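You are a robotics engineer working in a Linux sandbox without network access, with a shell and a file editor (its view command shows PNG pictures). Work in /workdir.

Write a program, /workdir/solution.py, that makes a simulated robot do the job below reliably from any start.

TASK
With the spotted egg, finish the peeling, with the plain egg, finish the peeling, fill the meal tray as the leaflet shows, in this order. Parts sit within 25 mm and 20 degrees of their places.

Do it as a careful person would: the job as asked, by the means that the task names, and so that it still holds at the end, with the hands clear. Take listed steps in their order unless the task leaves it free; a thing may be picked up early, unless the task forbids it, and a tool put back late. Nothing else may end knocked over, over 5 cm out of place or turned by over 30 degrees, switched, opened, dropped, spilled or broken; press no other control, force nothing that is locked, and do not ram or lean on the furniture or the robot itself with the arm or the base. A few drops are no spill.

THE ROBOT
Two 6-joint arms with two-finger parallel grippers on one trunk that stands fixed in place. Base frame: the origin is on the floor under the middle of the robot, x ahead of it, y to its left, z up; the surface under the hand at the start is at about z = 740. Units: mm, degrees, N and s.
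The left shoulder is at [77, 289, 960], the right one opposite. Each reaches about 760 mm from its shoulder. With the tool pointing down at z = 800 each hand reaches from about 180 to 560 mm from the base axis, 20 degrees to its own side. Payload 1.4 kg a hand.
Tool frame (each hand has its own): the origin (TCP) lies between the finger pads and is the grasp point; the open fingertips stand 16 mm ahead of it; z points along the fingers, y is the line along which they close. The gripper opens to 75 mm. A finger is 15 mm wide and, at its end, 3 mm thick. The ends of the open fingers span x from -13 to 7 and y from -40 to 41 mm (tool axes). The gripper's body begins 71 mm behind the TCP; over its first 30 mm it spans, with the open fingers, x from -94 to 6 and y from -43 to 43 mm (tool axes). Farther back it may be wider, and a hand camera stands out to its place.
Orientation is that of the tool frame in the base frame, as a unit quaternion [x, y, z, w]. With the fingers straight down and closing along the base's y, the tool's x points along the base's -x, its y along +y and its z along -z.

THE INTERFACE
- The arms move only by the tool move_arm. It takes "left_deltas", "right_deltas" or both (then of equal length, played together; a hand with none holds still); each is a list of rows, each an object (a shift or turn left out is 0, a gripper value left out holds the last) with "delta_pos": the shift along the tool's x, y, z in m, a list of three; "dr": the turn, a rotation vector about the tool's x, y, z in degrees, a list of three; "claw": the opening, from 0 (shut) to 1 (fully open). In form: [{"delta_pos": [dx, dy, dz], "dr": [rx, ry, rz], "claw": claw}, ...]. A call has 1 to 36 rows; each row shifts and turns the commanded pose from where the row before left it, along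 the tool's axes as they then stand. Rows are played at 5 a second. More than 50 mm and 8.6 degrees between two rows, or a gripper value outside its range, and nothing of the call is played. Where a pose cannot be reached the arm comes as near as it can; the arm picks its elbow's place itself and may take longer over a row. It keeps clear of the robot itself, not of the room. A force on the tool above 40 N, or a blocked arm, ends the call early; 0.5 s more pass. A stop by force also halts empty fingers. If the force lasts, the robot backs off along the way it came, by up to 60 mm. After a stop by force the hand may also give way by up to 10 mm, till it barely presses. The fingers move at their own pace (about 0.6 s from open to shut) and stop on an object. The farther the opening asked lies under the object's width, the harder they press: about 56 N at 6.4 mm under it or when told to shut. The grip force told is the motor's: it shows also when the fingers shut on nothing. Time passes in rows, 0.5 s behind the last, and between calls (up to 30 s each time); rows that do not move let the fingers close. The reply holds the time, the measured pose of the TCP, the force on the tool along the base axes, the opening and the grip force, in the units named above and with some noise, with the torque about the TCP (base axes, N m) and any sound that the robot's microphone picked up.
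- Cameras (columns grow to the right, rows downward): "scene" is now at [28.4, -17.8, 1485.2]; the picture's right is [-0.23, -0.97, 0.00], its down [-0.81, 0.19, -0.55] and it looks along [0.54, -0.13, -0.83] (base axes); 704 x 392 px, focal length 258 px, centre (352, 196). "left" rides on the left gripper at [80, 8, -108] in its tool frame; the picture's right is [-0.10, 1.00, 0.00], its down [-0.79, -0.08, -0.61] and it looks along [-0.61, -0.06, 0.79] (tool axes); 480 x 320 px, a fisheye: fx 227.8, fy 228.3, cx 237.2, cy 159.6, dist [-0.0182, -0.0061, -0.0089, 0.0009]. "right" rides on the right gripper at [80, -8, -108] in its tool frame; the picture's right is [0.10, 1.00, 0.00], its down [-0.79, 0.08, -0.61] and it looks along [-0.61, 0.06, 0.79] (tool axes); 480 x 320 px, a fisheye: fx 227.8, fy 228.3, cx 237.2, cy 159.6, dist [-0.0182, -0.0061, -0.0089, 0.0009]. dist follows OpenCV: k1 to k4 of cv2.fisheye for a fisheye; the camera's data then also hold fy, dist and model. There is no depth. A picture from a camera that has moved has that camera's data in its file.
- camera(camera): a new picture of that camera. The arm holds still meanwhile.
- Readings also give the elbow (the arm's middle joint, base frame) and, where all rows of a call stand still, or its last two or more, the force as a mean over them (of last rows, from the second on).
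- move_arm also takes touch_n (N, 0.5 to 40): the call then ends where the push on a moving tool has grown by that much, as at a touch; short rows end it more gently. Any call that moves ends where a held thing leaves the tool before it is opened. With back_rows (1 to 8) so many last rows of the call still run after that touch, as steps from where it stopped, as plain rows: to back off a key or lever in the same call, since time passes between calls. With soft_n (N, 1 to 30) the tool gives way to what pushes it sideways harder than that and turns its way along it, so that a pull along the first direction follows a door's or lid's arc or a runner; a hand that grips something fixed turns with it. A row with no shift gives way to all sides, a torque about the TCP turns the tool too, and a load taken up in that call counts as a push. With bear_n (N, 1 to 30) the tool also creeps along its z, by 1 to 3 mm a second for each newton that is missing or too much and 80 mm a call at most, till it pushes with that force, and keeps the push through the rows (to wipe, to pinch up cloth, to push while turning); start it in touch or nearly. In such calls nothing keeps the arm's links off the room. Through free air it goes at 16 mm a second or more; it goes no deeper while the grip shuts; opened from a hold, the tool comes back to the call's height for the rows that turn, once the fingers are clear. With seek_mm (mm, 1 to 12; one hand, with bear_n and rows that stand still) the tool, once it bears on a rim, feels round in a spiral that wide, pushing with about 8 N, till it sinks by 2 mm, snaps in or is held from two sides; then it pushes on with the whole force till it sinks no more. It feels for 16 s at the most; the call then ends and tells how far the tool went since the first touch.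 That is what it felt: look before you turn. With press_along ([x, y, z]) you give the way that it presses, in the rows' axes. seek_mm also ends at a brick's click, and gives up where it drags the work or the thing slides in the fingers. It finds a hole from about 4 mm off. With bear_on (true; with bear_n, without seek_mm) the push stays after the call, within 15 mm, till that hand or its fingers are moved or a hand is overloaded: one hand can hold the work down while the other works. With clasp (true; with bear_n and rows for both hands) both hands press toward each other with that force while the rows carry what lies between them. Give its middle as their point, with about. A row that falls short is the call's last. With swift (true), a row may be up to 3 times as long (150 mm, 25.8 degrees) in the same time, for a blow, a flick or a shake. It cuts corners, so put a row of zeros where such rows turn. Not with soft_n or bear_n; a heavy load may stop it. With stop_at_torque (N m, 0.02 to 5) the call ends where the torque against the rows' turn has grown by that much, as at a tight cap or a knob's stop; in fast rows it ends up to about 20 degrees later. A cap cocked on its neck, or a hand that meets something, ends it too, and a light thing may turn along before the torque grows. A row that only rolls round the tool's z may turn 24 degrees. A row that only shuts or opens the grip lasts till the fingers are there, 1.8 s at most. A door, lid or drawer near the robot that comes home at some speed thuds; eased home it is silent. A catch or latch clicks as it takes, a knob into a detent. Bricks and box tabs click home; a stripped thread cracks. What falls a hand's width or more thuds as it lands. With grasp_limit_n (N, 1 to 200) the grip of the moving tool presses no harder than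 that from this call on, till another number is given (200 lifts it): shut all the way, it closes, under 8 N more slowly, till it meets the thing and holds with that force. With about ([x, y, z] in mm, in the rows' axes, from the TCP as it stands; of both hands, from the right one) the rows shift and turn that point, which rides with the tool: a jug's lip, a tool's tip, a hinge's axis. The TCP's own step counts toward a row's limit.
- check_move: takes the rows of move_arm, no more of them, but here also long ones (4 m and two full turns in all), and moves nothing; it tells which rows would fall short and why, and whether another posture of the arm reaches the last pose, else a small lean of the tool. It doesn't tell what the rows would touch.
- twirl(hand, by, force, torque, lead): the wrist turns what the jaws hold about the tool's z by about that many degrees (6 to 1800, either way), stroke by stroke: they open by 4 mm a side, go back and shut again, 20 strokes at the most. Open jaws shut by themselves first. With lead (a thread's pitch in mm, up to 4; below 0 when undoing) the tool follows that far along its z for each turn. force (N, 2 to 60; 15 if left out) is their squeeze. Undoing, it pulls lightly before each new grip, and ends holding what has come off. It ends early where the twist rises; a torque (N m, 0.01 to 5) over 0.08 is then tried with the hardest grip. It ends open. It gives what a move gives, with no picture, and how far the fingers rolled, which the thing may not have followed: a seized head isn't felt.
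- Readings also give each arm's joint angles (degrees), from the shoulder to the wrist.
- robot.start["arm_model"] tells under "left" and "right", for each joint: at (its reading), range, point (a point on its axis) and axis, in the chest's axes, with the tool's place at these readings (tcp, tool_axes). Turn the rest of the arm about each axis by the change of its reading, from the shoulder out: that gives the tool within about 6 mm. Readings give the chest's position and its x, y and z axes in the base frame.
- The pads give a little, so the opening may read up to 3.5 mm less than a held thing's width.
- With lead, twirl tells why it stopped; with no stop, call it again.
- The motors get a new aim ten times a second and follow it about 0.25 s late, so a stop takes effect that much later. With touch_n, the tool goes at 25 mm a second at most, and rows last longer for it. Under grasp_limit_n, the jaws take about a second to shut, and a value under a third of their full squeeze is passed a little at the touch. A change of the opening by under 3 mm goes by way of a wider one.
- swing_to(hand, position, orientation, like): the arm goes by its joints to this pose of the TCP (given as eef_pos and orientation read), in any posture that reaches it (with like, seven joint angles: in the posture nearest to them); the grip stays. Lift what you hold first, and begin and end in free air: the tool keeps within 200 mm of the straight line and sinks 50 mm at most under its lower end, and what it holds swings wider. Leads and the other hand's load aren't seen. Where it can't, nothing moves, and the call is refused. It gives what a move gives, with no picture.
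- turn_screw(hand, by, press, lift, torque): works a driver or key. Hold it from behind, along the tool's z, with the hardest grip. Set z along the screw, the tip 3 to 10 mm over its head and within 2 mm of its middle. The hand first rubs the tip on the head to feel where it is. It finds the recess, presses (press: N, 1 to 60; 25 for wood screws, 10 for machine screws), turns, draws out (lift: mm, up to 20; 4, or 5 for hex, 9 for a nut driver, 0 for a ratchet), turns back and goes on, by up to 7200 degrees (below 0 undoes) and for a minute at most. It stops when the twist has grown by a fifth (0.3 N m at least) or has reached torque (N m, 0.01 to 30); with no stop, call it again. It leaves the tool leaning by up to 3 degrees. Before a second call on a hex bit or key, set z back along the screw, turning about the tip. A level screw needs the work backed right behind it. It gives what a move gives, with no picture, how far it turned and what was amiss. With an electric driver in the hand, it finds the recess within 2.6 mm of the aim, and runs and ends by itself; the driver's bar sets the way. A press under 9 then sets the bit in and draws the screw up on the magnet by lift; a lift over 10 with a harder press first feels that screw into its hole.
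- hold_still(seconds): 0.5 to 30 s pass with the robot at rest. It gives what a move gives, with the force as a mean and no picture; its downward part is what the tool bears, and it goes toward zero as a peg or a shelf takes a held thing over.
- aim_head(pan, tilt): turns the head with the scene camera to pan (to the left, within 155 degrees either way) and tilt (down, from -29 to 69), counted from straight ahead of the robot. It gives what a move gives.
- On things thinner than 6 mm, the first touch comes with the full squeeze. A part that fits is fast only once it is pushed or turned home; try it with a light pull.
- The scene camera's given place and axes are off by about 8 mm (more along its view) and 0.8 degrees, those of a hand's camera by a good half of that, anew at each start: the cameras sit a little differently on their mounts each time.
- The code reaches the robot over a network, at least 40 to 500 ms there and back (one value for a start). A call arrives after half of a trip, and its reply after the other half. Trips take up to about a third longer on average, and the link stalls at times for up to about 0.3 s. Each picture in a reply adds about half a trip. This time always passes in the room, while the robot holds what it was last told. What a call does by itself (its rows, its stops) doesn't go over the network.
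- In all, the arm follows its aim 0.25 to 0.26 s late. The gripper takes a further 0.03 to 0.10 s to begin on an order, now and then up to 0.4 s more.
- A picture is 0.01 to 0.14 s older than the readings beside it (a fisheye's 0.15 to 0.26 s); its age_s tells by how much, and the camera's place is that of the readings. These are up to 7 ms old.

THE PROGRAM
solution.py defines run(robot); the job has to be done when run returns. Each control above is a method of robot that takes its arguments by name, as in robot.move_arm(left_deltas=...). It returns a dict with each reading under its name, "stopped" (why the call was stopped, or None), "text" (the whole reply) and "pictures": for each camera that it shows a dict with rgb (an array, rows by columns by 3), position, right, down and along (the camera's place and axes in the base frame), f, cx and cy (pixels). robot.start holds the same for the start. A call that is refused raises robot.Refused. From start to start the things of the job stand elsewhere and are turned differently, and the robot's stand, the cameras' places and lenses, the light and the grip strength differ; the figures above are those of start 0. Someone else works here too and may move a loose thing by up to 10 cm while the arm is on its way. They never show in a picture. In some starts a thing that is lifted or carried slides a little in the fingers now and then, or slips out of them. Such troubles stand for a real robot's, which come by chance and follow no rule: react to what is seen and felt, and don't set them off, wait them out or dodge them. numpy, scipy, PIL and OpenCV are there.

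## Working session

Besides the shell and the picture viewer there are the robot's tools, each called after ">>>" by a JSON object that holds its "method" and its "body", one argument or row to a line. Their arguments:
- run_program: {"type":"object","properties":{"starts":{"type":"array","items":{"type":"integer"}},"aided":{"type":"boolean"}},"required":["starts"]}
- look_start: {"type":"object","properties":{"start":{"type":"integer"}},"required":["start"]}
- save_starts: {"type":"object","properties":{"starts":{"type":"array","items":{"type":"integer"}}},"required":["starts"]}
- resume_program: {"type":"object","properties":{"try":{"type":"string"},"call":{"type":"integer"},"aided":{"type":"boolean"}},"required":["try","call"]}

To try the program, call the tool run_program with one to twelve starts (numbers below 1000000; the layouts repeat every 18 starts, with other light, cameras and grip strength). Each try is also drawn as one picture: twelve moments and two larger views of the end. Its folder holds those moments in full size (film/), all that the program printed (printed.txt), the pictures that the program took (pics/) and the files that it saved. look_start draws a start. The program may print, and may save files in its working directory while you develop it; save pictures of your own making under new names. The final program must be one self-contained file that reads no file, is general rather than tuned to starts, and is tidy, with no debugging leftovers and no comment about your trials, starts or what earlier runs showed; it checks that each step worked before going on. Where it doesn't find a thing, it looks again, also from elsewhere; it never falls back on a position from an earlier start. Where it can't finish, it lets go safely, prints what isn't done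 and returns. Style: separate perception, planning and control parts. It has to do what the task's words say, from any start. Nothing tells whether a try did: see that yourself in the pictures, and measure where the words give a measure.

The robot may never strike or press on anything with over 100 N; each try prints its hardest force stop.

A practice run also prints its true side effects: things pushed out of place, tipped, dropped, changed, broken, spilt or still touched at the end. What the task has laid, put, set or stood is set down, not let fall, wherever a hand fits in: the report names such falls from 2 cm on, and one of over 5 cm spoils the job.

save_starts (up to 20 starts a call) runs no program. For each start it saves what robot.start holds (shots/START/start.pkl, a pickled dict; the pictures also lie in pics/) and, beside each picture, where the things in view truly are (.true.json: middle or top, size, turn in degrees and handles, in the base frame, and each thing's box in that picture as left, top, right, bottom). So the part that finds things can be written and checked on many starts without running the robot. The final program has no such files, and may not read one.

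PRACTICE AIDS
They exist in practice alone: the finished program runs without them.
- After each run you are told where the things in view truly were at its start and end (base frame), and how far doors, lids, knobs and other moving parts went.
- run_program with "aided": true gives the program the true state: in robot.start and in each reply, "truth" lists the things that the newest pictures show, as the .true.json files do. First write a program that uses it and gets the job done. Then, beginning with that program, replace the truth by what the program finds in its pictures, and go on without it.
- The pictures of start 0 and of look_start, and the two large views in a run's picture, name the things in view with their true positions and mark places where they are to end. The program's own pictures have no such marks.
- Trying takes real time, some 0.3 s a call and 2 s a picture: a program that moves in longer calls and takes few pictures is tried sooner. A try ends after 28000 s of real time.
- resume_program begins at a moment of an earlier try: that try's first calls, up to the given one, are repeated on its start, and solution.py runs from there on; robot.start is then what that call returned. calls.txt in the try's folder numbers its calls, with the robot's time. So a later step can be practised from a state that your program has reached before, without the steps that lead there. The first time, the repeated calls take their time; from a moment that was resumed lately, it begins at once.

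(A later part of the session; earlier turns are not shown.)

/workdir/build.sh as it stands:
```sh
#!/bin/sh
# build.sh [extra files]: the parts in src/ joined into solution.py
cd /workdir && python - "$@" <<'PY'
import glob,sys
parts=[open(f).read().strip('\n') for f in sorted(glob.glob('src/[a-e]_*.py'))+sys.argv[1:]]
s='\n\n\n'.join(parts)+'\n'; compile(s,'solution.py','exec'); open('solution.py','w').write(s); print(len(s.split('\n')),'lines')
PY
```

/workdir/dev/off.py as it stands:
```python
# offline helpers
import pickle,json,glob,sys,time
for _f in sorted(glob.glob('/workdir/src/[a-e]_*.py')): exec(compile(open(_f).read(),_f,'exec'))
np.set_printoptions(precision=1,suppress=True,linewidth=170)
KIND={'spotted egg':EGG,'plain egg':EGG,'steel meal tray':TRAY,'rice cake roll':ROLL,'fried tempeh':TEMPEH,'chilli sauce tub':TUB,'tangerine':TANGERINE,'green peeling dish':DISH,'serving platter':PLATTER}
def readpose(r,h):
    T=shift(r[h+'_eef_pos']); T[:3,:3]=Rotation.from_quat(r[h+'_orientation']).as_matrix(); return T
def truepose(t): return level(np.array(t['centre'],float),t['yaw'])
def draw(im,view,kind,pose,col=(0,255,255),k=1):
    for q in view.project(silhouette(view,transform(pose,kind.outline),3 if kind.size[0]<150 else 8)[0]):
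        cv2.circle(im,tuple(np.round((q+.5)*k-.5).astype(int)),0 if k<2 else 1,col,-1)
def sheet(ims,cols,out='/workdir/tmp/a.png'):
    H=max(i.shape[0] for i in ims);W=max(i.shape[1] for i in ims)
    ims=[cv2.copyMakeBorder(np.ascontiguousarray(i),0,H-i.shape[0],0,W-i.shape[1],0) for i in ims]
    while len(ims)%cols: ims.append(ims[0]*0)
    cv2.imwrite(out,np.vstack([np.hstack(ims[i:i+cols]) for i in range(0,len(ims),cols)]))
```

```bash
cd /workdir; cat src/e_job.py
```

```text
# ======================================================================
# The job
# ======================================================================

HEAD_AIMS = ((-5, 56), (-25, 50), (15, 50), (-5, 66))
LAST_LOOK = 28.0            # height above a grasp from which the hand aims for the last time
CARRY_HEIGHT = 44.0
RUB_FORCE, EGG_FORCE, FIRM_FORCE, SCOUR_FORCE, END_FORCE = 2, 8, 15, 20, 30
SCOUR_DEPTHS = (19, 25)     # how far the command lies below the floor for a first and a second try
DRAW_DEPTH = 12
SHELL_AREA = 450.0          # the least that shows of a loose piece, in mm²
SHELL_THICKNESS = 1.7       # what a piece adds to the opening once it is loose under a pad


class Job:
    def __init__(self, robot):
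        self.robot = robot
        self.table = Table()
        self.arms = [Arm(robot, hand) for hand in SIDE]
        self.active = self.arms[0]      # the arm that moved last
        self.held = None                # the thing in its hand
        self.hold = None                # the pose of that thing in the tool's frame
        self.held_width = 0.0
        self.setback = None             # the setback that is still to be recovered from
        self.shown = []                 # the things that the last look showed
        self.peeled = []

    # ------------------------------------------------------------ moving about

    def travel(self, arm, goal, opening=FULL_OPENING):
        """Take an arm over the things to a pose, with the other arm out of the way."""
        for other in self.arms:
            if other is not arm:
                self.park(other)
        self.fly(arm, goal, opening)

    def fly(self, arm, goal, opening=FULL_OPENING):
        self.active = arm
        if self.held is None:
            arm.trim = np.zeros(6)
            arm.follow(plan_path(self.table, arm, goal, opening), opening)
        else:
            arm.trim = np.r_[3 * Z, 0, 0, 0]
            arm.follow(plan_path(self.table, arm, goal, arm.opening, self.held))
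            self.track(arm)

    def is_parked(self, arm):
        return norm(at(arm.pose) - at(parking(arm.hand))) < 40

    def park(self, *arms):
        for arm in arms:
            if not self.is_parked(arm):
                self.fly(arm, parking(arm.hand))

    def track(self, arm):
        """Let the held thing's pose follow the hand."""
        if self.held is not None:
            self.held.pose = arm.pose @ self.hold

    def is_holding(self, arm):
        return self.held is not None and arm.opening > self.held_width - 14

    # ------------------------------------------------------------ looking

    def wide_views(self):
        """Views of the whole table: the scene camera's with several aims, then those of the hands."""
        for pan, tilt in HEAD_AIMS:
            self.park(*self.arms)
            self.robot.aim_head(pan=pan, tilt=tilt)
            picture = self.robot.camera(camera='scene')['pictures']['scene']
            yield View(picture, camera_pose(picture))
        for arm in self.arms:
            for tool in lookouts(arm.hand):
                self.travel(arm, tool)
                yield arm.look()

    def find_all(self):
        """Look over the table, from one place after another, until everything has been seen."""
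        table = self.table
        for view in self.wide_views():
            survey(view, table, [thing for thing in table.everything if thing.pose is None])
            if table.things == table.everything:
                return

    def look(self, arm, *wanted):
        """Look with a hand's camera, and correct the arm and the things near it. The wanted things must show."""
        view, tool = arm.look(), arm.pose
        if self.held is not None:
            if not self.is_holding(arm):
                raise Setback(f'the {self.held.name} has slipped out')
            self.track(arm)
            pose = fit_held(view, self.held, tool)
            if pose is not None:
                self.held.pose, self.hold = pose, inverse(tool) @ pose
            hide_food(view, self.held)
        self.shown, error = inspect(view, self.table, tool, (4, 2) if arm.calibrated else (8, 3), wanted, self.held)
        arm.correct(error)
        arm.calibrated |= any(thing.kind in HOLLOWS for thing in self.shown)
        self.track(arm)
        for thing in wanted:
            if thing not in self.shown:
                raise Lost(thing)
        return view.moved(arm.pose @ inverse(tool))

    def overlook(self, thing, *more):
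        """A view from above that shows a thing, and maybe more."""
        require(thing, *more)
        move = cheapest(self.arms, lambda arm, bound: viewpoint(arm, thing, bound))
        if move is None:
            raise Setback(f'the {thing.name} is out of reach')
        self.travel(move.arm, move.place)
        return self.look(move.arm, thing, *more)

    def examine(self, *things):
        """Like overlook, from other sides if need be; None if no view shows the things."""
        views = []
        return views[0] if self.persist(lambda: views.append(self.overlook(*things)), lambda: views, 4) else None

    def seek(self, thing):
        """Look for a lost thing where it last was, then wherever a wide view shows one like it."""
        def is_there():
            with suppress(Setback):
                self.overlook(thing)
                return True

        last, ruled_out = thing.pose, []
        if is_there():
            return
        for view in self.wide_views():
            if not survey(view, self.table, [thing], ruled_out):
                continue
            if thing.pose is last or is_there():
                return
            ruled_out.append(at(thing.pose))
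            if last is None:
                thing.pose = None
            else:
                note_pose(self.table, thing, last)
                last = thing.pose

    # ------------------------------------------------------------ gripping

    def approach(self, thing, move, plan, above=raised, opening=FULL_OPENING):
        """Bring the hand over a thing, and return the move as `plan(arm, bound)` renews it after each look."""
        arm = move.arm
        for _ in range(6):
            self.travel(arm, above(move.grasp.tool), opening)
            self.look(arm, thing)
            move = plan(arm, np.inf)
            if move is None:
                raise Setback(f'no way to get at the {thing.name}')
            if is_close(arm.pose, above(move.grasp.tool)):
                return move
        raise Setback(f'the hand did not come to rest over the {thing.name}')

    def reach_for(self, thing, move, plan):
        """Bring the open fingers just above a thing, and aim them for the last time."""
        move = self.approach(thing, move, plan)
        grasp, before = move.grasp, thing.pose
        move.arm.come_over(grasp.tool, LAST_LOOK, grasp.width + 2 * grasp.gap)
        self.look(move.arm, thing)
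        if norm(at(thing.pose) - at(before)) > 12:
            raise Setback(f'the {thing.name} has moved')
        grasp.tool = shift(at(thing.pose) - at(before)) @ grasp.tool
        return move

    def pick_up(self, thing, grasps_of, places_for, force):
        """Take a thing with a grasp that suits one of the places that `places_for(arm, fine)` gives;
        returns the move, or None if no arm has one."""
        def plan(arm, bound):
            return plan_move(self.table, arm, thing, grasps_of(thing), places_for(arm, False), bound)

        move = cheapest(self.arms, plan)
        if move is None:
            return None
        move = self.reach_for(thing, move, plan)
        arm, grasp = move.arm, move.grasp
        arm.come_down(grasp.tool)
        arm.settle(grasp.tool, 2.0)
        arm.grip(force)
        if not -9 < arm.opening - grasp.width < 7:
            raise Setback(f'the fingers did not close on the {thing.name}')
        self.held, self.hold, self.held_width = thing, inverse(arm.pose) @ thing.pose, arm.opening
        if thing.kind.period in (0, 360):
            self.hold[1, 3] = 0
        arm.rise(CARRY_HEIGHT, 10)
        self.track(arm)
        return move

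    def placing(self, arm, places_for):
        """The tool's pose for the best of the places that the held thing can be brought to."""
        grasp = Grasps(arm.pose[None], np.array([arm.opening + 1]), np.array([RELEASE_GAP]), np.zeros(1))
        move = best_place(self.table, arm, self.held, grasp, places_for(arm, True))
        if move is None:
            raise Setback(f'no room to set the {self.held.name} down')
        return move.place

    def carry(self, arm, place, places_for, *vessel):
        """Carry the held thing over a place, renewing that after each look; returns the place."""
        for _ in range(5):
            self.travel(arm, raised(place, CARRY_HEIGHT))
            self.look(arm, *vessel)
            place = self.placing(arm, places_for)
            if is_close(arm.pose, raised(place, CARRY_HEIGHT)):
                break
        return place

    def lay_down(self, arm, place, places_for, *vessel):
        """Set the held thing down at the best of the places, and see where it has come to rest."""
        thing = self.held
        place = self.carry(arm, place, places_for, *vessel)
        arm.come_over(place, LAST_LOOK)
        arm.come_down(raised(place, -2))
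        self.let_go(arm, release_opening(self.table, thing, arm.pose, arm.opening + 1.5))
        self.look(arm, thing)

    def let_go(self, arm, opening):
        """Open the fingers as far as there is room, lift the hand if it is among the things, and open it fully."""
        self.track(arm)
        if self.held is not None:
            note_pose(self.table, self.held, self.held.pose)
            self.held = None
        arm.set_fingers(opening)
        if at(arm.pose)[2] < TABLE_Z + 75:
            arm.rise(HOVER + 10)
        arm.set_fingers(FULL_OPENING, 2)

    def transfer(self, thing, places_for, *vessel, by_the_end=False):
        """Move a thing to one of the places; False if no arm can."""
        force = EGG_FORCE if thing.kind is EGG else END_FORCE if by_the_end else FIRM_FORCE
        move = self.pick_up(thing, lambda thing: grasps_for(thing, by_the_end), places_for, force)
        if move is not None:
            self.lay_down(move.arm, move.place, places_for, *vessel)
        return move is not None

    def draw_nearer(self, thing):
        """Draw a thing that is too far to grip a little nearer, with the fingers laid on top of it; False if no arm can."""
        def plan(arm, bound):
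            return plan_draw(self.table, arm, thing, bound)

        move = cheapest(self.arms, plan)
        if move is None:
            return False
        move = self.approach(thing, move, plan, lambda tool: shift(HOVER * Z) @ tool, 0.0)
        move.arm.draw(move.grasp.tool, move.place, DRAW_DEPTH)
        self.look(move.arm, thing)
        return True

    # ------------------------------------------------------------ setbacks

    def set_aside(self, arm):
        """Set the held thing down at the nearest free place."""
        self.track(arm)
        if at(self.held.pose)[2] < TABLE_Z + CARRY_HEIGHT:
            arm.rise(CARRY_HEIGHT, 10)
            self.track(arm)
        places = spare_places(self.table, self.held)
        self.lay_down(arm, self.placing(arm, lambda arm, fine: places), lambda arm, fine: places)

    def recover(self):
        """After a setback: set down what is held, lift the hand clear, and find what was lost."""
        arm, thing = self.active, self.held
        arm.shunned.append(arm.pose)
        arm.wait_for_fingers()
        if self.is_holding(arm):
            self.set_aside(arm)
        else:
            self.let_go(arm, arm.opening + 10)
            if thing is not None:
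                self.look(arm, thing)
        if isinstance(self.setback, Lost):
            self.seek(self.setback.thing)
        self.setback = None

    def persist(self, step, done, tries):
        """Repeat a step until it is done, with a recovery after each setback."""
        for arm in self.arms:
            arm.shunned = []
        while tries > 0:
            try:
                if self.setback is not None:
                    self.recover()
                if not done():
                    step()
                if done():
                    return True
                tries -= 1
            except Setback as setback:
                print('Setback:', setback)
                self.setback = setback
                tries -= setback.tries_used
        return False

    # ------------------------------------------------------------ peeling

    def scour_egg(self, egg, piece, work):
        """Take an egg up and rub a piece of its shell off on the floor of the dish, until that is seen to lie there."""
        table = self.table

        def scouring(arm, fine):
            return scouring_places(table, arm, egg, piece)

        def resting(arm, fine):
            return resting_places(table, arm, egg)

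        move = self.pick_up(egg, side_grasps, scouring, SCOUR_FORCE)
        if move is None:
            return self.turn_egg(egg)
        arm = move.arm
        spot = self.carry(arm, move.place, scouring, table.dish) @ self.hold
        hover, before = arm.pose, litter_at(table, at(spot)[None], 36)

        def came_off():
            return litter_at(table, at(spot)[None], 36) > before + SHELL_AREA

        for depth in SCOUR_DEPTHS:
            place = spot @ inverse(self.hold)
            arm.come_over(place, LAST_LOOK)
            arm.scour(place, depth, SCOUR_SWAY + 5)
            work[piece] -= 0.3 if piece == UNDERSIDE else 0.2
            arm.go(hover, 12)
            self.look(arm)
            if came_off():
                work[piece] = 0
                break
        self.lay_down(arm, self.placing(arm, resting), resting, table.dish)
        if came_off():
            work[piece] = 0

    def turn_egg(self, egg):
        """Lay an egg that can't be worked on where it is at a better place in the dish."""
        if not (self.transfer(egg, lambda arm, fine: resting_places(self.table, arm, egg), self.table.dish)
                or self.bring_nearer(egg)):
            raise Stuck(egg)

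    def rub_flanks(self, egg, work):
        """Slide the lightly shut fingers down an egg's flanks, until both pieces are felt to come loose and part them."""
        def plan(arm, bound):
            return plan_rub(self.table, arm, egg, bound)

        move = cheapest(self.arms, plan) if self.table.dish.covers(at(egg.pose)) else None
        if move is None:
            return self.turn_egg(egg)
        move = self.reach_for(egg, move, plan)
        arm, top = move.arm, raised(move.grasp.tool, RUB_TO - RUB_FROM - 1)
        arm.come_down(top)
        for _ in range(3):
            arm.settle(top, 2.0)
            arm.grip(RUB_FORCE)
            if not -6 < arm.opening - move.grasp.width < 7:
                raise Setback(f'the fingers did not close on the {egg.name}')
            parted = arm.opening + 1.6 * SHELL_THICKNESS
            work[FLANKS] -= arm.stroke_down(RUB_TO - RUB_FROM, lambda: arm.opening > parted) / 25
            if arm.opening > parted:
                work[FLANKS] = 0
            if work[FLANKS] <= 0:
                break
            arm.set_fingers(arm.opening + 8)
            arm.go(top, 8)
        self.let_go(arm, release_opening(self.table, egg, arm.pose, arm.opening + 1.5))
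        self.look(arm, egg)

    def peel(self, egg):
        """Take the shell off an egg. A piece is done with once it was seen or felt to come loose,
        or has been rubbed several times as far as a piece needs."""
        work = dict.fromkeys((UNDERSIDE, CAP, FLANKS), 1.0)

        def step():
            require(self.table.dish, egg)
            piece = next(piece for piece in work if work[piece] > 0)
            if piece == FLANKS:
                self.rub_flanks(egg, work)
            else:
                self.scour_egg(egg, piece, work)

        if self.persist(step, lambda: max(work.values()) <= 0, 24):
            self.peeled.append(egg)
        return egg in self.peeled

    # ------------------------------------------------------------ filling the tray

    def bring_nearer(self, thing):
        """Carry a thing that is hard to get at to a handier spot, or draw it there; False if no arm can."""
        nearer = {arm: nearer_places(self.table, arm, thing) for arm in self.arms}
        return self.transfer(thing, lambda arm, fine: nearer[arm], by_the_end=thing.kind.period == 180) or self.draw_nearer(thing)

    def serve(self, food):
        """Take a food to its place, by way of other spots if no arm can do it in one move."""
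        table = self.table

        def places(arm, fine):
            return places_near(table, food, meal_place(table, food), arm.hand, fine)

        def step():
            require(table.tray, food)
            if self.transfer(food, places, table.tray):
                return
            relay = relay_places(table, self.arms, food, meal_place(table, food))
            if relay is None:
                raise Stuck(table.tray)
            if not (self.transfer(food, lambda arm, fine: relay) or self.bring_nearer(food)):
                raise Stuck(food)

        self.persist(step, lambda: is_served(table, food, 17, 15), 20)

    def check_tray(self):
        """Look at each food from above; returns those that don't lie well within the bounds of their places."""
        table = self.table
        unchecked = list(table.foods)
        while unchecked:
            food = unchecked.pop(0)
            if is_served(table, food, 60, 90) and self.examine(food, table.tray) is not None:
                unchecked = [food for food in unchecked if food not in self.shown or not is_served(table, food, 15, 13)]
        return [food for food in table.foods if not is_served(table, food, 19, 16)]

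    def fill_tray(self):
        table = self.table
        view = self.examine(table.tray)
        if view is None:
            return
        table.tray.pose = tray_direction(view, table.tray.pose)
        nearer_roll_first(table, self.arms)
        astray = table.foods
        for _ in range(3):
            for food in astray:
                self.serve(food)
            astray = self.check_tray()
            if not astray:
                return

    # ------------------------------------------------------------ from start to end

    def work(self):
        table = self.table
        self.persist(self.find_all, lambda: table.things == table.everything, 1)
        self.examine(table.dish, *table.eggs)
        if all(self.peel(egg) for egg in table.eggs):
            self.fill_tray()

    def withdraw(self):
        """Leave both hands empty and clear of the table."""
        def clear():
            return self.held is None and all(map(self.is_parked, self.arms))

        def lower_and_open():
            arm = self.active
            if self.held is not None:
                self.track(arm)
                arm.go(shift(self.table.at_rest(self.held.kind, at(self.held.pose)) - at(self.held.pose)) @ arm.pose, 6)
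            self.let_go(arm, arm.opening + 10)

        for _ in range(3):
            if self.persist(lambda: self.park(*self.arms), clear, 3):
                return
            self.setback = None
            self.persist(lower_and_open, lambda: self.held is None, 1)

    def report(self):
        undone = [f'the {egg.name} is not peeled' for egg in self.table.eggs if egg not in self.peeled]
        undone += [f'the {food.name} is not in its place' for food in self.table.foods if not is_served(self.table, food, 25, 20)]
        print('Not done: ' + '; '.join(undone) + '.' if undone else 'Both eggs are peeled and the tray is filled.')


def run(robot):
    job = Job(robot)
    job.work()
    job.withdraw()
    job.report()
```

```bash
cd /workdir; cat dev/trace.py; cat dev/serveonly.py; cat dev/brief.sh; cat dev/ed.py; cat dev/plan.py
```

```text
# ---- development trace
import time as _time, pickle as _pickle, traceback as _tb
np.set_printoptions(precision=1, suppress=True, linewidth=200)
_LOG = open('trace.txt', 'w', buffering=1); _LOOKS = []; _S = {'t': 0, 'truth': None, 'pics': 0, 'calls': 0}
_KIND = {'spotted egg':EGG,'plain egg':EGG,'steel meal tray':TRAY,'rice cake roll':ROLL,'fried tempeh':TEMPEH,'chilli sauce tub':TUB,'tangerine':TANGERINE,'green peeling dish':DISH,'serving platter':PLATTER}
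def _log(*a): print('%3d t%.0f' % (_S['calls'], _S['t']), *a, file=_LOG)
def _ang(h, T):
    z, x, y = Rotation.from_matrix((T @ turn(Y, 180))[:3, :3]).as_euler('ZXY', degrees=True)
    return '%s%s(r%d c%d l%d t%d)' % (h[0], np.round(at(T)).astype(int).tolist(), norm((at(T) - arm_base(h))[:2]), wrap(z - azimuth(h, at(T))), -y, x)
class _Robot:
    def __init__(s, r): s.r = r; s.start = r.start; s.Refused = r.Refused
    def __getattr__(s, n):
        def call(**k):
            _S['calls'] += 1
            r = getattr(s.r, n)(**k); _S['t'] = r.get('t', _S['t'])
            if n == 'camera': _S['truth'] = r.get('truth'); _S['pics'] += 1; _S['picture'] = r['pictures'][k['camera']]
            x = [l for l in r['text'].split('\n') if not l.startswith(('t:', 'left_', 'right_', 'chest', 'head pan', 'left joints', 'right joints', 'stops so far'))]
            if x and n == 'move_arm': _log('   >>', x)
            return r
        return call
def _wrap(cls, name, after):
    f = getattr(cls, name) if cls else globals()[name]
    def g(*a, **k):
        t = _time.process_time(); r = f(*a, **k); after(r, _time.process_time() - t, *a, **k); return r
    setattr(cls, name, g) if cls else globals().__setitem__(name, g)
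def _err(th):
    c = [t for t in _S['truth'] or [] if _KIND.get(t['name']) is th.kind and (th.kind is not EGG or t['name'] == th.name)]
    if not c: return '%s%s' % (th.name[:4], np.round(at(th.pose)[:2]).astype(int).tolist())
    t = min(c, key=lambda t: norm(np.subtract(t['centre'], at(th.pose))))
    return '%s(%.0f,%.0f,%.0f;%.0f)' % (th.name[:4], *(at(th.pose) - t['centre']), wrap(yaw_of(th.pose) - t['yaw'], th.kind.period) if th.kind.period else 0) + ('~%.0f' % (np.degrees(np.arccos(np.clip(th.pose[2, :3] @ [0, -.375, .927], -1, 1))) - t['tilt']) if th.kind is EGG else '')
_look0 = Job.look; _insp0 = inspect; _alook0 = Arm.look; _take0 = Arm._take
def _take(s, r): s.reply = r; _take0(s, r)
Arm._take = _take
def inspect(view, *a):
    r = _insp0(view, *a); _S['seen'] = (view, r[0]); return r
def _look(s, arm, *wanted):
    before = {t.name: t.pose for t in s.table.things}; bias = arm.bias; hold = s.hold; t = _time.process_time(); cal = arm.calibrated; _S['seen'] = None
    try: return _look0(s, arm, *wanted)
    finally:
      if _S['seen']:
        view, shown = _S['seen']; view = view.moved(arm.pose @ inverse(nudged(arm.reading, bias)))
        _LOOKS.append(dict(picture={k: v for k, v in _S['picture'].items() if k != 'rgb'}, jpg=cv2.imencode('.png', view.rgb[..., ::-1])[1], hand=arm.hand, reading=arm.reading, opening=arm.opening, bias0=bias, bias=arm.bias, cam=view.pose,
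            before=before, after={t.name: t.pose for t in s.table.things}, shown=[t.name for t in shown], wanted=[t.name for t in wanted], held=s.held and s.held.name, hold0=hold, hold=s.hold, truth=_S['truth'], leaflet=s.table.leaflet, calibrated=cal, tint=view.tint, litter=s.table.litter.astype(np.uint8)))
        _log('look#%d' % (len(_LOOKS) - 1), _ang(arm.hand, arm.pose), 'bias', arm.bias[2:5], *map(_err, shown), *['MISSING ' + w.name for w in wanted if w not in shown],
             *(['held', _err(s.held), 'same' if s.hold is hold else step_between(hold, s.hold)] if s.held else []), 'cpu%.1f' % (_time.process_time() - t))
Job.look = _look
_wrap(None, 'cheapest', lambda r, t, *a: _log('plan cpu%.1f' % t, r and r.grasp and '%.1f %s -> %s gap%.0f' % (r.cost, _ang(r.arm.hand, r.grasp.tool), _ang(r.arm.hand, r.place), r.grasp.gap)))
_wrap(None, 'survey', lambda r, t, v, tb, *w: _log('survey cpu%.1f' % t, *map(_err, r), 'leaflet', tb.leaflet is not None and np.r_[at(tb.leaflet)[:2], yaw_of(tb.leaflet)]))
_wrap(None, 'litter_at', lambda r, t, tb, p, rad: rad == 36 and _log('area', r))
_wrap(Arm, 'grip', lambda r, t, s, f: _log('grip', f, _ang(s.hand, s.pose), 'opening', s.opening, 'force', s.reply[s.hand + '_grasp_force']))
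_wrap(Arm, 'stroke_down', lambda r, t, s, *a: _log('pressed %.1f' % r, _ang(s.hand, s.pose), 'opening', s.opening))
_sc0 = Arm.scour
def _sc(s, p, *a):
    go = s.go; got = []
    def g(*a): go(*a); d = at(s.pose) - at(p); y = unit(p[:3, 1] * [1, 1, 0]); got.append('%.0f/%.0f/%.0f(%.1f)' % (dot(d, y), dot(d, np.cross(Z, y)), d[2], s.opening))
    s.go = g
    try: _sc0(s, p, *a)
    finally: del s.go; _log('scoured', _ang(s.hand, s.pose), *got)
Arm.scour = _sc
_wrap(Arm, 'come_down', lambda r, t, s, g: _log('down', _ang(s.hand, s.pose), 'miss', step_between(g, s.pose)))
for _n in ('rub_flanks', 'scour_egg'): _wrap(Job, _n, lambda r, t, s, e, *w: _log('RUB', e.name, np.array(list(w[-1].values())), 'up', e.pose[2, :3] * 10))
_wrap(Job, 'let_go', lambda r, t, s, a, o: _log('let go %.1f' % o))
_wrap(Job, 'serve', lambda r, t, s, f, *a: _log('SERVED', f.name, f.pose is not None and step_between(meal_place(s.table, f), levelled(f.pose))[[0, 1, 5]]))
_wrap(Job, 'peel', lambda r, t, s, e: _log('PEELED', e.name, r))
_wrap(Job, 'draw_nearer', lambda r, t, s, e: _log('DRAWN', e.name, r, at(e.pose), yaw_of(e.pose)))
_wrap(None, 'relay_places', lambda r, t, *a: _log('relay cpu%.1f' % t, r and len(r.cost)))
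_rec0 = Job.recover
def _rec(s):
    _log('SETBACK', s.setback); _S['n'] = _S.get('n', 0) + 1
    if _S['n'] > 14: raise RuntimeError('too many setbacks')
    return _rec0(s)
Job.recover = _rec
_run0 = run
def run(robot):
    try: _run0(_Robot(robot))
    except Exception: _log(_tb.format_exc()); print(_tb.format_exc()[-500:])
    finally: _log('end pics', _S['pics'], 'cpu %.0f' % _time.process_time()); _pickle.dump(_LOOKS, open('looks.pkl', 'wb'))
def _work(self):
    table = self.table
    self.find_all()
    self.examine(table.dish, *table.eggs)
    self.fill_tray()
Job.work = _work
#!/bin/sh
# brief.sh RUN : the outline of a trace
grep -E "SETBACK|SERVED|PEELED|DRAWN|end pics|Traceback|Error|>>" runs/$1/trace.txt | sed 's/is not where it was expected/lost/; s/the commanded pose.*//' | cut -c1-130 | awk '{k=$3$4$5$6$7; if(k==p){n++} else {if(n)print "   (+" n " more)"; n=0; print}; p=k} END{if(n)print "   (+" n " more)"}'
A,B,C,D,E=['/workdir/src/'+n for n in ('a_geometry.py','b_perception.py','c_planning.py','d_control.py','e_job.py')]
def sub(f,a,b,n=1):
    s=open(f).read(); assert s.count(a)>=1,(f,a); open(f,'w').write(s.replace(a,b,n))
def between(f,a,b,new):
    s=open(f).read(); i=s.index(a); j=s.index(b,i+1) if b else len(s); open(f,'w').write(s[:i]+new+s[j:])
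exec(open('/workdir/dev/off.py').read()); exec(open('/workdir/dev/layouts.py').read())
class FakeArm:
    def __init__(s,h): s.hand=h; s.shunned=[]; s.pose=level([260,470*SIDE[h],980],0)@tool_attitude(90+35*SIDE[h])
    def reach_margin(s,T): return reach_margin(s.hand,T)
ARMS=[FakeArm('left'),FakeArm('right')]
def table_of(s):
    tb=Table(); L=layout(s); used=[]
    for th in [tb.dish,tb.tray,tb.platter]+tb.foods:
        if th.kind is EGG:
            th.pose=level(at(tb.dish.pose)+([0,40,10] if 'spot' in th.name else [-5,-42,10]),-16 if 'spot' in th.name else 9)@turn(X,-22); continue
        t=next(t for t in L if KIND.get(t['name']) is th.kind and all(norm(np.subtract(t['centre'],u))>10 for u in used)); used.append(t['centre'])
        th.pose=truepose(t)
    tb.leaflet=find_leaflet(View(*(lambda p:(p,camera_pose(p)))(pickle.load(open(f'/workdir/shots/{s}/start.pkl','rb'))['pictures']['scene'])))
    if s in(4,14): tb.leaflet=level([780,50,740.],0)
    for f in tb.foods*2: push_back_leaflet(tb,f)
    return tb
def ang(h,T):
    z,x,y=Rotation.from_matrix((T@turn(Y,180))[:3,:3]).as_euler('ZXY',degrees=True)
    return '(r%d c%d l%d t%d)'%(norm((at(T)-arm_base(h))[:2]),wrap(z-azimuth(h,at(T))),-y,x)
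```

```bash
cd /workdir; ./build.sh dev/trace.py dev/serveonly.py
```

```text
2356 lines
```

>>> {"method": "run_program", "body": {
  "starts": [0,8,13,14],
  "aided": true
}}

```text
start 0: the program ran to its end; ended at 393 s after 224 calls; force stops 0; side effects: none; picture: runs/024_start0/film.png
truly, at the start (base frame, mm): spotted egg middle [540.0, 220.0, 765.0], turned -16.0 degrees; plain egg middle [535.0, 138.0, 765.0], turned 9.0 degrees; steel meal tray middle [449.0, -105.0, 753.0], turned 2.0 degrees; rice cake roll middle [680.0, -426.0, 762.0], turned -93.0 degrees; rice cake roll middle [612.0, -422.0, 762.0], turned -93.0 degrees; fried tempeh middle [542.0, -378.0, 753.0], turned -88.0 degrees; chilli sauce tub middle [338.0, -320.0, 754.0], turned 16.0 degrees; tangerine middle [468.0, -394.0, 767.0], turned -93.0 degrees; green peeling dish middle [540.0, 180.0, 755.0], turned -90.0 degrees; serving platter middle [575.0, -420.0, 747.0], turned -93.0 degrees
truly, at the end (base frame, mm): spotted egg middle [341.0, -53.0, 765.0], turned 93.0 degrees; plain egg middle [388.0, -50.0, 765.0], turned 85.0 degrees; steel meal tray middle [449.0, -105.0, 753.0], turned 2.0 degrees; rice cake roll middle [396.0, -177.0, 762.0], turned 2.0 degrees; rice cake roll middle [394.0, -128.0, 762.0], turned -177.0 degrees; fried tempeh middle [529.0, -146.0, 753.0], turned 1.0 degrees; chilli sauce tub middle [468.0, -49.0, 758.0], turned -69.0 degrees; tangerine middle [539.0, -43.0, 767.0], turned -46.0 degrees; serving platter middle [575.0, -420.0, 747.0], turned -93.0 degrees
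Setback: no way to get at the second roll
Not done: the spotted egg is not peeled; the plain egg is not peeled.

start 8: the program ran to its end; ended at 833 s after 423 calls; force stops 0; side effects: none; picture: runs/024_start8/film.png
truly, at the start (base frame, mm): spotted egg middle [540.0, 320.0, 765.0], turned -16.0 degrees; plain egg middle [535.0, 238.0, 765.0], turned 9.0 degrees; steel meal tray middle [547.0, 1.0, 753.0], turned -19.0 degrees; rice cake roll middle [797.0, -292.0, 758.0], turned 115.0 degrees; rice cake roll middle [602.0, -275.0, 762.0], turned -90.0 degrees; fried tempeh middle [278.0, -195.0, 749.0], turned 143.0 degrees; chilli sauce tub middle [485.0, -324.0, 758.0], turned -93.0 degrees; tangerine middle [457.0, -255.0, 767.0], turned -90.0 degrees; green peeling dish middle [540.0, 280.0, 755.0], turned -90.0 degrees; serving platter middle [565.0, -275.0, 747.0], turned -90.0 degrees
truly, at the end (base frame, mm): spotted egg middle [470.0, 86.0, 765.0], turned 68.0 degrees; plain egg middle [522.0, 68.0, 765.0], turned 70.0 degrees; steel meal tray middle [546.0, 1.0, 753.0], turned -19.0 degrees; rice cake roll middle [476.0, -48.0, 762.0], turned 161.0 degrees; rice cake roll middle [487.0, -4.0, 762.0], turned -19.0 degrees; fried tempeh middle [595.0, -70.0, 753.0], turned -16.0 degrees; chilli sauce tub middle [586.0, 50.0, 758.0], turned -93.0 degrees; tangerine middle [652.0, 22.0, 767.0], turned -89.0 degrees; serving platter middle [459.0, -265.0, 747.0], turned -98.0 degrees; green peeling dish middle [540.0, 280.0, 755.0], turned -90.0 degrees
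Setback: the second roll is not where it was expected
Setback: no way to get at the second roll
Setback: no way to get at the second roll
Setback: the tub is not where it was expected
Setback: the tangerine is not where it was expected
Not done: the spotted egg is not peeled; the plain egg is not peeled.

start 13: the program ran to its end; ended at 669 s after 327 calls; force stops 0; side effects: none; picture: runs/024_start13/film.png
truly, at the start (base frame, mm): spotted egg middle [540.0, 320.0, 765.0], turned -16.0 degrees; plain egg middle [535.0, 238.0, 765.0], turned 9.0 degrees; steel meal tray middle [515.0, 12.0, 753.0], turned -90.0 degrees; rice cake roll middle [800.0, -307.0, 758.0], turned 138.0 degrees; rice cake roll middle [538.0, -335.0, 762.0], turned 149.0 degrees; fried tempeh middle [568.0, -223.0, 753.0], turned -105.0 degrees; chilli sauce tub middle [702.0, 35.0, 754.0], turned -59.0 degrees; tangerine middle [446.0, -243.0, 767.0], turned -96.0 degrees; green peeling dish middle [540.0, 280.0, 755.0], turned -90.0 degrees; serving platter middle [551.0, -274.0, 747.0], turned -96.0 degrees
truly, at the end (base frame, mm): spotted egg middle [572.0, 105.0, 765.0], turned -3.0 degrees; plain egg middle [571.0, 59.0, 766.0], turned -7.0 degrees; steel meal tray middle [515.0, 12.0, 753.0], turned -90.0 degrees; rice cake roll middle [446.0, 68.0, 762.0], turned -89.0 degrees; rice cake roll middle [490.0, 65.0, 762.0], turned -88.0 degrees; fried tempeh middle [469.0, -69.0, 753.0], turned -89.0 degrees; chilli sauce tub middle [572.0, -11.0, 758.0], turned -94.0 degrees; tangerine middle [572.0, -87.0, 767.0], turned -7.0 degrees; green peeling dish middle [540.0, 280.0, 755.0], turned -90.0 degrees; serving platter middle [551.0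, -274.0, 747.0], turned -96.0 degrees
Setback: the hand did not come to rest over the second roll
Setback: no way to get at the second roll
Setback: no way to get at the second roll
Not done: the spotted egg is not peeled; the plain egg is not peeled.

start 14: the program ran to its end; ended at 608 s after 309 calls; force stops 0; side effects: none; picture: runs/024_start14/film.png
truly, at the start (base frame, mm): spotted egg middle [540.0, 220.0, 765.0], turned -16.0 degrees; plain egg middle [535.0, 138.0, 765.0], turned 9.0 degrees; steel meal tray middle [483.0, -99.0, 753.0], turned -84.0 degrees; rice cake roll middle [602.0, -375.0, 762.0], turned -90.0 degrees; fried tempeh middle [343.0, -325.0, 749.0], turned 175.0 degrees; chilli sauce tub middle [259.0, -341.0, 754.0], turned -94.0 degrees; tangerine middle [457.0, -355.0, 767.0], turned -90.0 degrees; green peeling dish middle [540.0, 180.0, 755.0], turned -90.0 degrees; serving platter middle [565.0, -375.0, 747.0], turned -90.0 degrees
truly, at the end (base frame, mm): spotted egg middle [532.0, 2.0, 765.0], turned 7.0 degrees; plain egg middle [534.0, -46.0, 765.0], turned 4.0 degrees; steel meal tray middle [483.0, -99.0, 753.0], turned -84.0 degrees; rice cake roll middle [408.0, -53.0, 762.0], turned -83.0 degrees; rice cake roll middle [455.0, -47.0, 762.0], turned -84.0 degrees; fried tempeh middle [444.0, -180.0, 753.0], turned 99.0 degrees; chilli sauce tub middle [545.0, -114.0, 758.0], turned 108.0 degrees; tangerine middle [550.0, -184.0, 767.0], turned -145.0 degrees; serving platter middle [538.0, -375.0, 747.0], turned -85.0 degrees
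Setback: no way to get at the plain egg
Setback: the tray leaves no way to go on
Not done: the spotted egg is not peeled; the plain egg is not peeled.
```

```bash
cd /workdir; cat runs/024_start8/trace.txt | cut -c1-220 | sed -n 20,200p
```

```text
 48 t78 grip 8 l[534, 241, 766](r477 c-74 l11 t0) opening 56.0 force 10.6
 52 t84 look#8 l[512, 75, 815](r505 c4 l14 t0) bias [ 1.6 -0.8 -2.9] tray(-5,2,0;-3) dish(8,-2,0;-3) spot(1,3,-2;-3)~-24 held plai(-2,3,0;-2)~-29 [ 0.3 -0.3 -1.1 -0.5  1.9 -3. ] cpu0.7
 56 t90 down l[516, 72, 766](r510 c7 l15 t0) miss [-0.5 -0.7  4.3  0.  -0.1  0.2]
 59 t95 let go 61.5
 61 t96 look#9 l[518, 72, 824](r511 c6 l15 t0) bias [ 1.5 -0.8 -2.8] tray(-5,2,0;-3) dish(7,-2,0;-4) plai(1,1,-2;-4)~-24 spot(1,4,-2;0)~-23 cpu1.0
 61 t96 SERVED plain egg [ 6.2 -3.9 -1.6]
 61 t96 plan cpu1.0 5.4 r[613, -276, 771](r553 c-92 l-1 t10) -> r[481, 1, 769](r517 c-57 l0 t10) gap9
 65 t108 look#10 r[604, -276, 829](r544 c-92 l-2 t8) bias [0.3 1.  2. ] plat(3,4,0;-2) firs(3,2,-0;-2) tub(1,6,0;0) tang(3,6,0;0) cpu0.8
 69 t113 look#11 r[598, -271, 798](r538 c-94 l0 t9) bias [-0.1  0.9  2.1] plat(2,4,0;-2) firs(3,2,-0;-2) tub(1,5,0;0) tang(3,6,0;0) cpu0.5
 70 t115 down r[606, -271, 774](r546 c-94 l0 t10) miss [ 2.5  0.9  2.2 -0.1 -0.5 -0. ]
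 73 t119 grip 15 r[603, -272, 770](r543 c-94 l0 t9) opening 36.2 force 11.4
 77 t126 look#12 r[479, -9, 809](r510 c-57 l0 t7) bias [-3.8 -1.4  1.3] tray(-3,7,0;-1) plai(2,9,-2;2)~-25 spot(1,11,-2;4)~-24 held firs(-2,8,-2;-2) [-0.5  0.5 -0.2 -0.4  2.4  0.7] cpu0.9
 82 t133 down r[483, 1, 768](r518 c-55 l1 t9) miss [ 0.  -1.3  2.7  0.   0.2 -0.1]
 85 t138 let go 49.7
 87 t138 look#13 r[480, -8, 828](r511 c-54 l1 t9) bias [-4.3 -1.2  1. ] tray(-1,3,0;-2) firs(1,5,-3;-2) plai(4,6,-2;-0)~-25 spot(3,8,-2;4)~-24 cpu1.1
 87 t138 SERVED first roll [   0.6   -4.3 -180. ]
 87 t138 plan cpu0.1 None
 87 t138 plan cpu4.6 4.3 r[813, -293, 763](r753 c-64 l5 t0) -> r[469, -40, 765](r484 c-53 l5 t0) gap9
 87 t138 relay cpu5.6 600
 87 t138 plan cpu0.1 None
 87 t138 plan cpu0.1 None
 87 t138 plan cpu0.6 3.7 r[801, -262, 783](r742 c-99 l0 t64) -> r[763, -262, 783](r704 c-100 l0 t64) gap0
 90 t154 look#14 r[801, -259, 842](r742 c-99 l0 t64) bias [-4.7 -1.2  1. ] seco(4,-3,-0;-2) cpu0.2
 97 t164 look#15 r[758, -274, 833](r698 c-100 l-1 t62) bias [-4.3 -1.2  1. ] seco(6,-3,-0;-1) cpu0.2
 97 t164 DRAWN second roll True [ 788.2 -300.5  757.5] 116.59928691347821
 97 t164 plan cpu0.1 None
 97 t164 plan cpu5.3 5.0 r[787, -298, 763](r727 c-63 l5 t0) -> r[469, -40, 765](r484 c-53 l5 t0) gap9
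 97 t164 relay cpu6.3 600
 97 t164 plan cpu0.0 None
 97 t164 plan cpu0.1 None
 97 t164 plan cpu0.6 1.8 r[775, -267, 784](r716 c-99 l0 t60) -> r[756, -300, 784](r696 c-97 l0 t60) gap0
100 t175 look#16 r[777, -270, 847](r717 c-99 l0 t61) bias [-4.6 -1.2  1. ] seco(4,1,-0;-1) cpu0.2
107 t186 look#17 r[757, -283, 833](r697 c-99 l-2 t62) bias [-4.7 -1.2  1. ] seco(5,0,-0;-2) cpu0.2
107 t186 DRAWN second roll True [ 777.8 -311.7  757.5] 117.82681562729475
107 t186 plan cpu0.1 None
107 t186 plan cpu5.3 5.0 r[779, -314, 763](r719 c118 l5 t0) -> r[469, -40, 765](r484 c-53 l5 t0) gap9
107 t186 relay cpu6.3 600
107 t186 plan cpu0.1 None
107 t186 plan cpu0.1 None
107 t186 plan cpu0.6 2.5 r[764, -279, 784](r704 c-99 l0 t60) -> r[745, -311, 784](r684 c-97 l0 t60) gap0
110 t197 look#18 r[765, -280, 844](r705 c-99 l0 t60) bias [-5.1 -1.2  1. ] seco(4,0,-0;-2) cpu0.2
118 t208 look#19 r[745, -306, 834](r685 c-97 l-1 t63) bias [-4.6 -1.2  1. ] seco(4,-3,-0;-2) cpu0.7
118 t208 DRAWN second roll True [ 761.  -339.4  757.5] 119.69108896533139
118 t208 plan cpu0.1 None
118 t208 plan cpu5.4 5.0 r[762, -342, 763](r703 c123 l5 t0) -> r[469, -40, 765](r484 c-53 l5 t0) gap9
118 t208 relay cpu6.4 600
118 t208 plan cpu0.1 None
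118 t208 plan cpu0.1 None
118 t208 plan cpu0.6 3.8 r[746, -306, 784](r686 c-89 l0 t60) -> r[710, -317, 784](r650 c-89 l0 t60) gap0
121 t220 look#20 r[748, -305, 846](r688 c-90 l0 t60) bias [-4.1 -1.2  1. ] seco(3,-3,-0;-2) cpu0.2
129 t231 look#21 r[714, -317, 838](r654 c-89 l0 t63) bias [-3.5 -1.2  1. ] seco(6,-3,-0;-2) cpu0.2
129 t231 DRAWN second roll True [ 750.4 -344.2  757.5] 118.41974002467032
129 t231 plan cpu0.1 None
129 t231 plan cpu5.4 5.0 r[749, -342, 763](r690 c-58 l5 t0) -> r[469, -40, 765](r484 c-53 l5 t0) gap9
129 t231 relay cpu6.4 600
129 t231 plan cpu0.1 None
129 t231 plan cpu0.2 None
129 t231 plan cpu0.6 3.9 r[736, -311, 783](r676 c-89 l0 t64) -> r[699, -322, 783](r639 c-88 l0 t64) gap0
132 t242 look#22 r[737, -312, 846](r676 c-89 l0 t64) bias [-3.9 -1.2  1. ] seco(4,1,-0;-1) cpu0.2
141 t255 look#23 r[708, -321, 848](r648 c-89 l0 t66) bias [-1.4 -1.2  1. ] seco(7,-4,-0;-2) cpu0.1
141 t255 DRAWN second roll True [ 732.4 -342.9  757.5] 101.00577579904295
141 t255 plan cpu0.1 None
141 t255 plan cpu5.4 5.0 r[732, -340, 763](r673 c-75 l5 t0) -> r[469, -40, 765](r484 c-53 l5 t0) gap9
141 t255 relay cpu6.5 600
141 t255 plan cpu0.1 None
141 t255 plan cpu0.1 None
141 t255 plan cpu0.6 4.0 r[732, -323, 782](r672 c-90 l0 t64) -> r[694, -321, 782](r634 c-90 l0 t64) gap0
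144 t266 look#24 r[733, -323, 841](r672 c-89 l0 t64) bias [-3.3 -1.2  1. ] seco(4,1,-0;-2) cpu0.2
150 t275 look#25 r[699, -317, 842](r638 c-89 l1 t62) bias [ 4.4 -1.2  1. ] seco(10,-2,4;-2) cpu0.2
150 t275 DRAWN second roll True [ 712.8 -337.6  761.5] 87.15881171026442
150 t275 plan cpu0.1 None
150 t275 plan cpu5.5 5.0 r[713, -335, 767](r653 c-89 l5 t0) -> r[469, -40, 765](r484 c-53 l5 t0) gap9
150 t275 relay cpu6.6 600
150 t275 plan cpu0.1 None
150 t275 plan cpu0.1 None
150 t275 plan cpu0.6 4.6 r[718, -318, 786](r658 c-90 l0 t60) -> r[682, -329, 786](r622 c-88 l0 t60) gap0
153 t286 look#26 r[720, -319, 844](r659 c-89 l0 t60) bias [ 1.6 -1.2  1. ] seco(5,2,4;-2) cpu0.2
160 t297 look#27 r[681, -333, 839](r621 c-90 l0 t64) bias [ 2.2 -1.2  1. ] seco(8,-3,4;-3) cpu0.2
160 t297 DRAWN second roll True [ 699.9 -337.6  761.5] 85.4775072024511
160 t297 plan cpu0.2 None
160 t297 plan cpu5.5 5.0 r[700, -340, 767](r640 c89 l5 t0) -> r[469, -40, 765](r484 c-53 l5 t0) gap9
160 t297 relay cpu6.5 600
160 t297 plan cpu0.2 None
160 t297 plan cpu0.3 None
160 t297 plan cpu0.6 5.9 r[705, -318, 786](r645 c-89 l0 t63) -> r[669, -329, 786](r609 c-88 l0 t63) gap0
163 t308 look#28 r[706, -319, 846](r645 c-89 l0 t64) bias [ 0.9 -1.2  1. ] seco(4,1,4;-2) cpu0.2
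170 t319 look#29 r[670, -309, 847](r610 c-89 l0 t68) bias [ 3.8 -1.2  1. ] seco(10,-1,2;-2) cpu0.2
170 t319 DRAWN second roll True [ 686.  -333.4  761.5] 85.52713000873894
170 t319 plan cpu0.2 None
170 t319 plan cpu5.6 5.0 r[686, -331, 767](r626 c-91 l4 t0) -> r[469, -40, 765](r484 c-53 l5 t0) gap9
170 t319 relay cpu6.5 600
170 t319 plan cpu0.2 None
170 t319 plan cpu0.3 None
170 t319 plan cpu0.5 5.4 r[689, -354, 786](r630 c-89 l0 t60) -> r[661, -328, 786](r601 c-92 l0 t60) gap0
173 t331 look#30 r[689, -352, 842](r631 c-90 l0 t60) bias [ 0.  -1.2  1. ] seco(5,-1,2;-2) cpu0.2
179 t340 look#31 r[659, -337, 836](r600 c-91 l1 t62) bias [ 1.9 -1.2  1. ] seco(7,-2,4;-2) cpu0.2
179 t340 DRAWN second roll True [ 669.4 -319.3  761.5] 83.86274268159775
179 t340 plan cpu0.6 11.3 r[666, -318, 771](r606 c-94 l-1 t20) -> r[469, -42, 769](r483 c-52 l0 t11) gap4
182 t344 look#32 r[649, -317, 818](r588 c-95 l-2 t18) bias [-6.4  0.8  2.4] plat(59,56,0;89) MISSING second roll cpu1.5
182 t344 SETBACK the second roll is not where it was expected
185 t349 let go 85.2
185 t349 plan cpu0.0 None
188 t356 look#33 r[553, -134, 872](r520 c0 l24 t-2) bias [-4.8 -1.2  1.2] tray(0,4,0;-2) firs(1,9,-3;0) MISSING second roll cpu1.4
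191 t363 survey cpu1.0 seco(14,-3,-0;0) leaflet [777.6  21.9  -5.9]
191 t363 plan cpu0.0 None
194 t369 look#34 r[616, -320, 876](r556 c0 l25 t1) bias [-1.4  0.1  0.8] plat(3,6,0;-1) seco(1,2,-0;-1) cpu1.1
194 t369 plan cpu0.4 None
194 t369 plan cpu4.5 4.4 r[663, -317, 767](r603 c86 l5 t0) -> r[470, -40, 769](r485 c-53 l5 t0) gap9
194 t369 relay cpu5.5 600
194 t369 plan cpu0.3 None
194 t369 plan cpu0.6 None
194 t369 plan cpu0.6 13.5 r[669, -314, 785](r608 c-56 l18 t49) -> r[655, -319, 785](r594 c-56 l18 t49) gap0
197 t384 look#35 r[668, -315, 836](r608 c-56 l17 t49) bias [-2.3  0.1  0.8] seco(4,2,-0;-4) cpu0.3
204 t394 look#36 r[661, -324, 831](r601 c-53 l19 t51) bias [-2.7  0.1  0.8] seco(4,3,-0;-4) cpu0.3
204 t394 DRAWN second roll True [ 656.6 -324.   757.5] 81.34988760690496
204 t394 plan cpu0.4 None
204 t394 plan cpu4.6 4.4 r[656, -326, 767](r596 c83 l5 t0) -> r[470, -40, 769](r485 c-53 l5 t0) gap9
204 t394 relay cpu5.6 600
204 t394 plan cpu0.3 None
204 t394 plan cpu0.6 None
204 t394 plan cpu0.6 4.5 r[659, -343, 785](r600 c-56 l18 t49) -> r[624, -329, 785](r564 c-57 l18 t49) gap0
207 t406 look#37 r[657, -340, 834](r598 c-56 l17 t49) bias [-2.7  0.1  0.8] seco(4,1,-0;-3) cpu0.3
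215 t417 look#38 r[630, -338, 834](r571 c-56 l20 t51) bias [0.7 0.1 0.8] seco(4,2,4;-3) cpu0.3
215 t417 DRAWN second roll True [ 636.3 -318.5  761.5] 80.63895051740157
215 t417 plan cpu0.7 10.2 r[630, -346, 771](r571 c85 l16 t-9) -> r[446, -30, 768](r471 c-55 l17 t-1) gap9
218 t426 look#39 r[622, -344, 826](r563 c84 l17 t-10) bias [-1.2  0.7  0.4] plat(2,3,0;-2) seco(-1,1,-0;-1) cpu1.3
218 t426 SETBACK no way to get at the second roll
221 t431 let go 85.0
221 t431 plan cpu0.6 None
221 t431 plan cpu4.6 4.4 r[631, -317, 767](r571 c-95 l4 t0) -> r[470, -40, 769](r485 c-53 l5 t0) gap9
221 t431 relay cpu5.7 600
221 t431 plan cpu0.5 None
221 t431 plan cpu1.0 None
221 t431 plan cpu0.7 13.6 r[636, -319, 785](r576 c-56 l18 t49) -> r[622, -323, 785](r562 c-56 l18 t49) gap0
224 t449 look#40 r[636, -319, 842](r576 c-56 l18 t49) bias [-1.5  0.7  0.4] seco(5,4,-0;-4) cpu0.3
227 t452 look#41 r[644, -315, 847](r584 c-51 l12 t38) bias [-0.6  0.7  0.4] seco(3,4,-0;-2) cpu0.3
233 t462 look#42 r[635, -345, 830](r577 c-54 l16 t46) bias [0.6 0.7 0.4] seco(7,2,-0;-4) cpu0.7
233 t462 DRAWN second roll True [ 632.4 -341.9  757.5] 80.21405195466626
233 t462 plan cpu0.5 None
233 t462 plan cpu4.6 4.4 r[632, -344, 767](r573 c84 l5 t0) -> r[470, -40, 769](r485 c-53 l5 t0) gap9
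233 t462 relay cpu5.7 600
233 t462 plan cpu0.5 None
233 t462 plan cpu0.9 16.1 r[623, -388, 766](r569 c89 l23 t-10) -> r[568, -422, 766](r522 c3 l23 t-10) gap4
237 t481 look#43 r[613, -384, 819](r559 c88 l22 t-10) bias [-1.1  0.6  0.2] plat(2,-3,0;-2) seco(-1,-2,-0;-1) cpu0.4
237 t481 SETBACK no way to get at the second roll
240 t486 let go 85.1
240 t486 plan cpu0.6 None
240 t486 plan cpu4.3 4.4 r[625, -344, 767](r566 c-92 l5 t0) -> r[470, -40, 769](r485 c-53 l5 t0) gap9
240 t486 relay cpu5.5 600
240 t486 plan cpu0.5 None
240 t486 plan cpu0.8 None
240 t486 plan cpu0.6 13.4 r[629, -345, 783](r570 c-80 l0 t56) -> r[614, -344, 783](r555 c-80 l0 t56) gap0
244 t505 look#44 r[629, -345, 842](r570 c-79 l0 t56) bias [-0.2  0.6  0.2] seco(6,2,-0;-4) cpu0.3
247 t508 look#45 r[630, -376, 838](r574 c-79 l0 t56) bias [-0.6  0.6  0.2] seco(7,-2,-0;-3) cpu0.2
253 t517 look#46 r[614, -414, 834](r565 c-76 l0 t59) bias [0.5 0.6 0.2] seco(9,-4,-0;-3) cpu0.6
253 t517 DRAWN second roll True [ 623.5 -377.   757.5] 72.76607453980903
253 t517 plan cpu0.6 10.4 r[615, -397, 767](r563 c-97 l5 t10) -> r[493, -48, 769](r500 c-50 l5 t1) gap4
256 t522 look#47 r[606, -395, 825](r554 c-97 l4 t10) bias [1.  0.6 0.2] seco(5,-3,-0;-1) cpu0.2
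260 t527 look#48 r[605, -395, 795](r553 c-95 l5 t9) bias [1.4 0.6 0.2] seco(5,-3,-0;-1) cpu0.1
261 t529 down r[611, -396, 777](r559 c-95 l5 t10) miss [-0.3  0.5  9.4 -0.2 -0.1 -0.3]
266 t534 grip 15 r[614, -396, 775](r562 c-95 l4 t10) opening 35.8 force 11.1
270 t544 look#49 r[491, -50, 805](r498 c-51 l4 t0) bias [-2.9 -0.8  1.5] tray(-0,5,0;-1) firs(1,8,-3;-1) plai(4,9,-2;0)~-25 spot(3,10,-2;4)~-23 held seco(-3,3,8;-1) same cpu1.2
273 t549 down r[495, -45, 791](r504 c-50 l5 t3) miss [ 4.1  2.4 16.   0.6 -1.1  0.4]
276 t554 let go 50.6
278 t554 look#50 r[495, -48, 855](r502 c-50 l5 t4) bias [-3.7 -0.7  1.5] tray(-0,3,0;-2) seco(1,5,-3;-2) firs(3,6,-3;-2) plai(4,6,-2;6)~-25 spot(4,8,-2;10)~-22 cpu1.1
278 t554 SERVED second roll [  5.   -1.7 179.6]
278 t554 plan cpu0.4 None
278 t554 plan cpu1.5 3.5 r[292, -198, 760](r253 c119 l35 t0) -> r[598, -64, 762](r587 c-44 l35 t0) gap9
278 t554 relay cpu2.5 360
278 t554 plan cpu0.5 7.9 r[286, -193, 763](r250 c-61 l0 t0) -> r[294, -94, 763](r311 c-97 l0 t0) gap9
281 t562 look#51 r[287, -191, 823](r251 c-61 l-1 t0) bias [ 2.7 -0.7  1.5] temp(1,0,0;-1) cpu0.2
286 t568 look#52 r[284, -200, 794](r245 c-62 l0 t0) bias [ 4.1 -0.7  1.5] temp(1,1,0;-1) cpu0.2
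287 t570 down r[286, -200, 763](r247 c-62 l-1 t0) miss [ 1.2  0.1  0.4  0.1  0.1 -0.3]
289 t573 grip 15 r[286, -199, 763](r247 c-62 l-1 t0) opening 44.1 force 11.0
293 t578 look#53 r[301, -102, 807](r311 c-96 l-1 t0) bias [ 0.9 -0.5  1.8] tray(-0,-2,0;-1) seco(6,1,-3;-2) held temp(1,4,-2;-2) [ 1.2  0.8  0.2  1.9 -1.5  0.4] cpu1.1
297 t584 down r[300, -104, 762](r310 c-95 l-2 t1) miss [-0.3 -0.3  1.4 -0.2 -0.  -0. ]
300 t588 let go 59.6
302 t589 look#54 r[298, -108, 826](r306 c-95 l-3 t1) bias [ 3.9 -0.5  1.6] tray(0,-4,0;-1) temp(1,3,0;-2) cpu1.0
302 t589 plan cpu1.0 5.9 r[304, -110, 763](r309 c86 l29 t0) -> r[590, -69, 765](r577 c-39 l29 t0) gap9
306 t602 look#55 r[306, -108, 821](r311 c85 l28 t0) bias [ 3.9 -0.2  1.6] tray(-2,-6,0;-2) temp(-8,5,0;-2) cpu0.6
310 t606 look#56 r[294, -109, 791](r302 c84 l29 t0) bias [3.9 0.3 1. ] tray(-3,-5,0;-1) temp(-8,7,0;-1) cpu0.3
```

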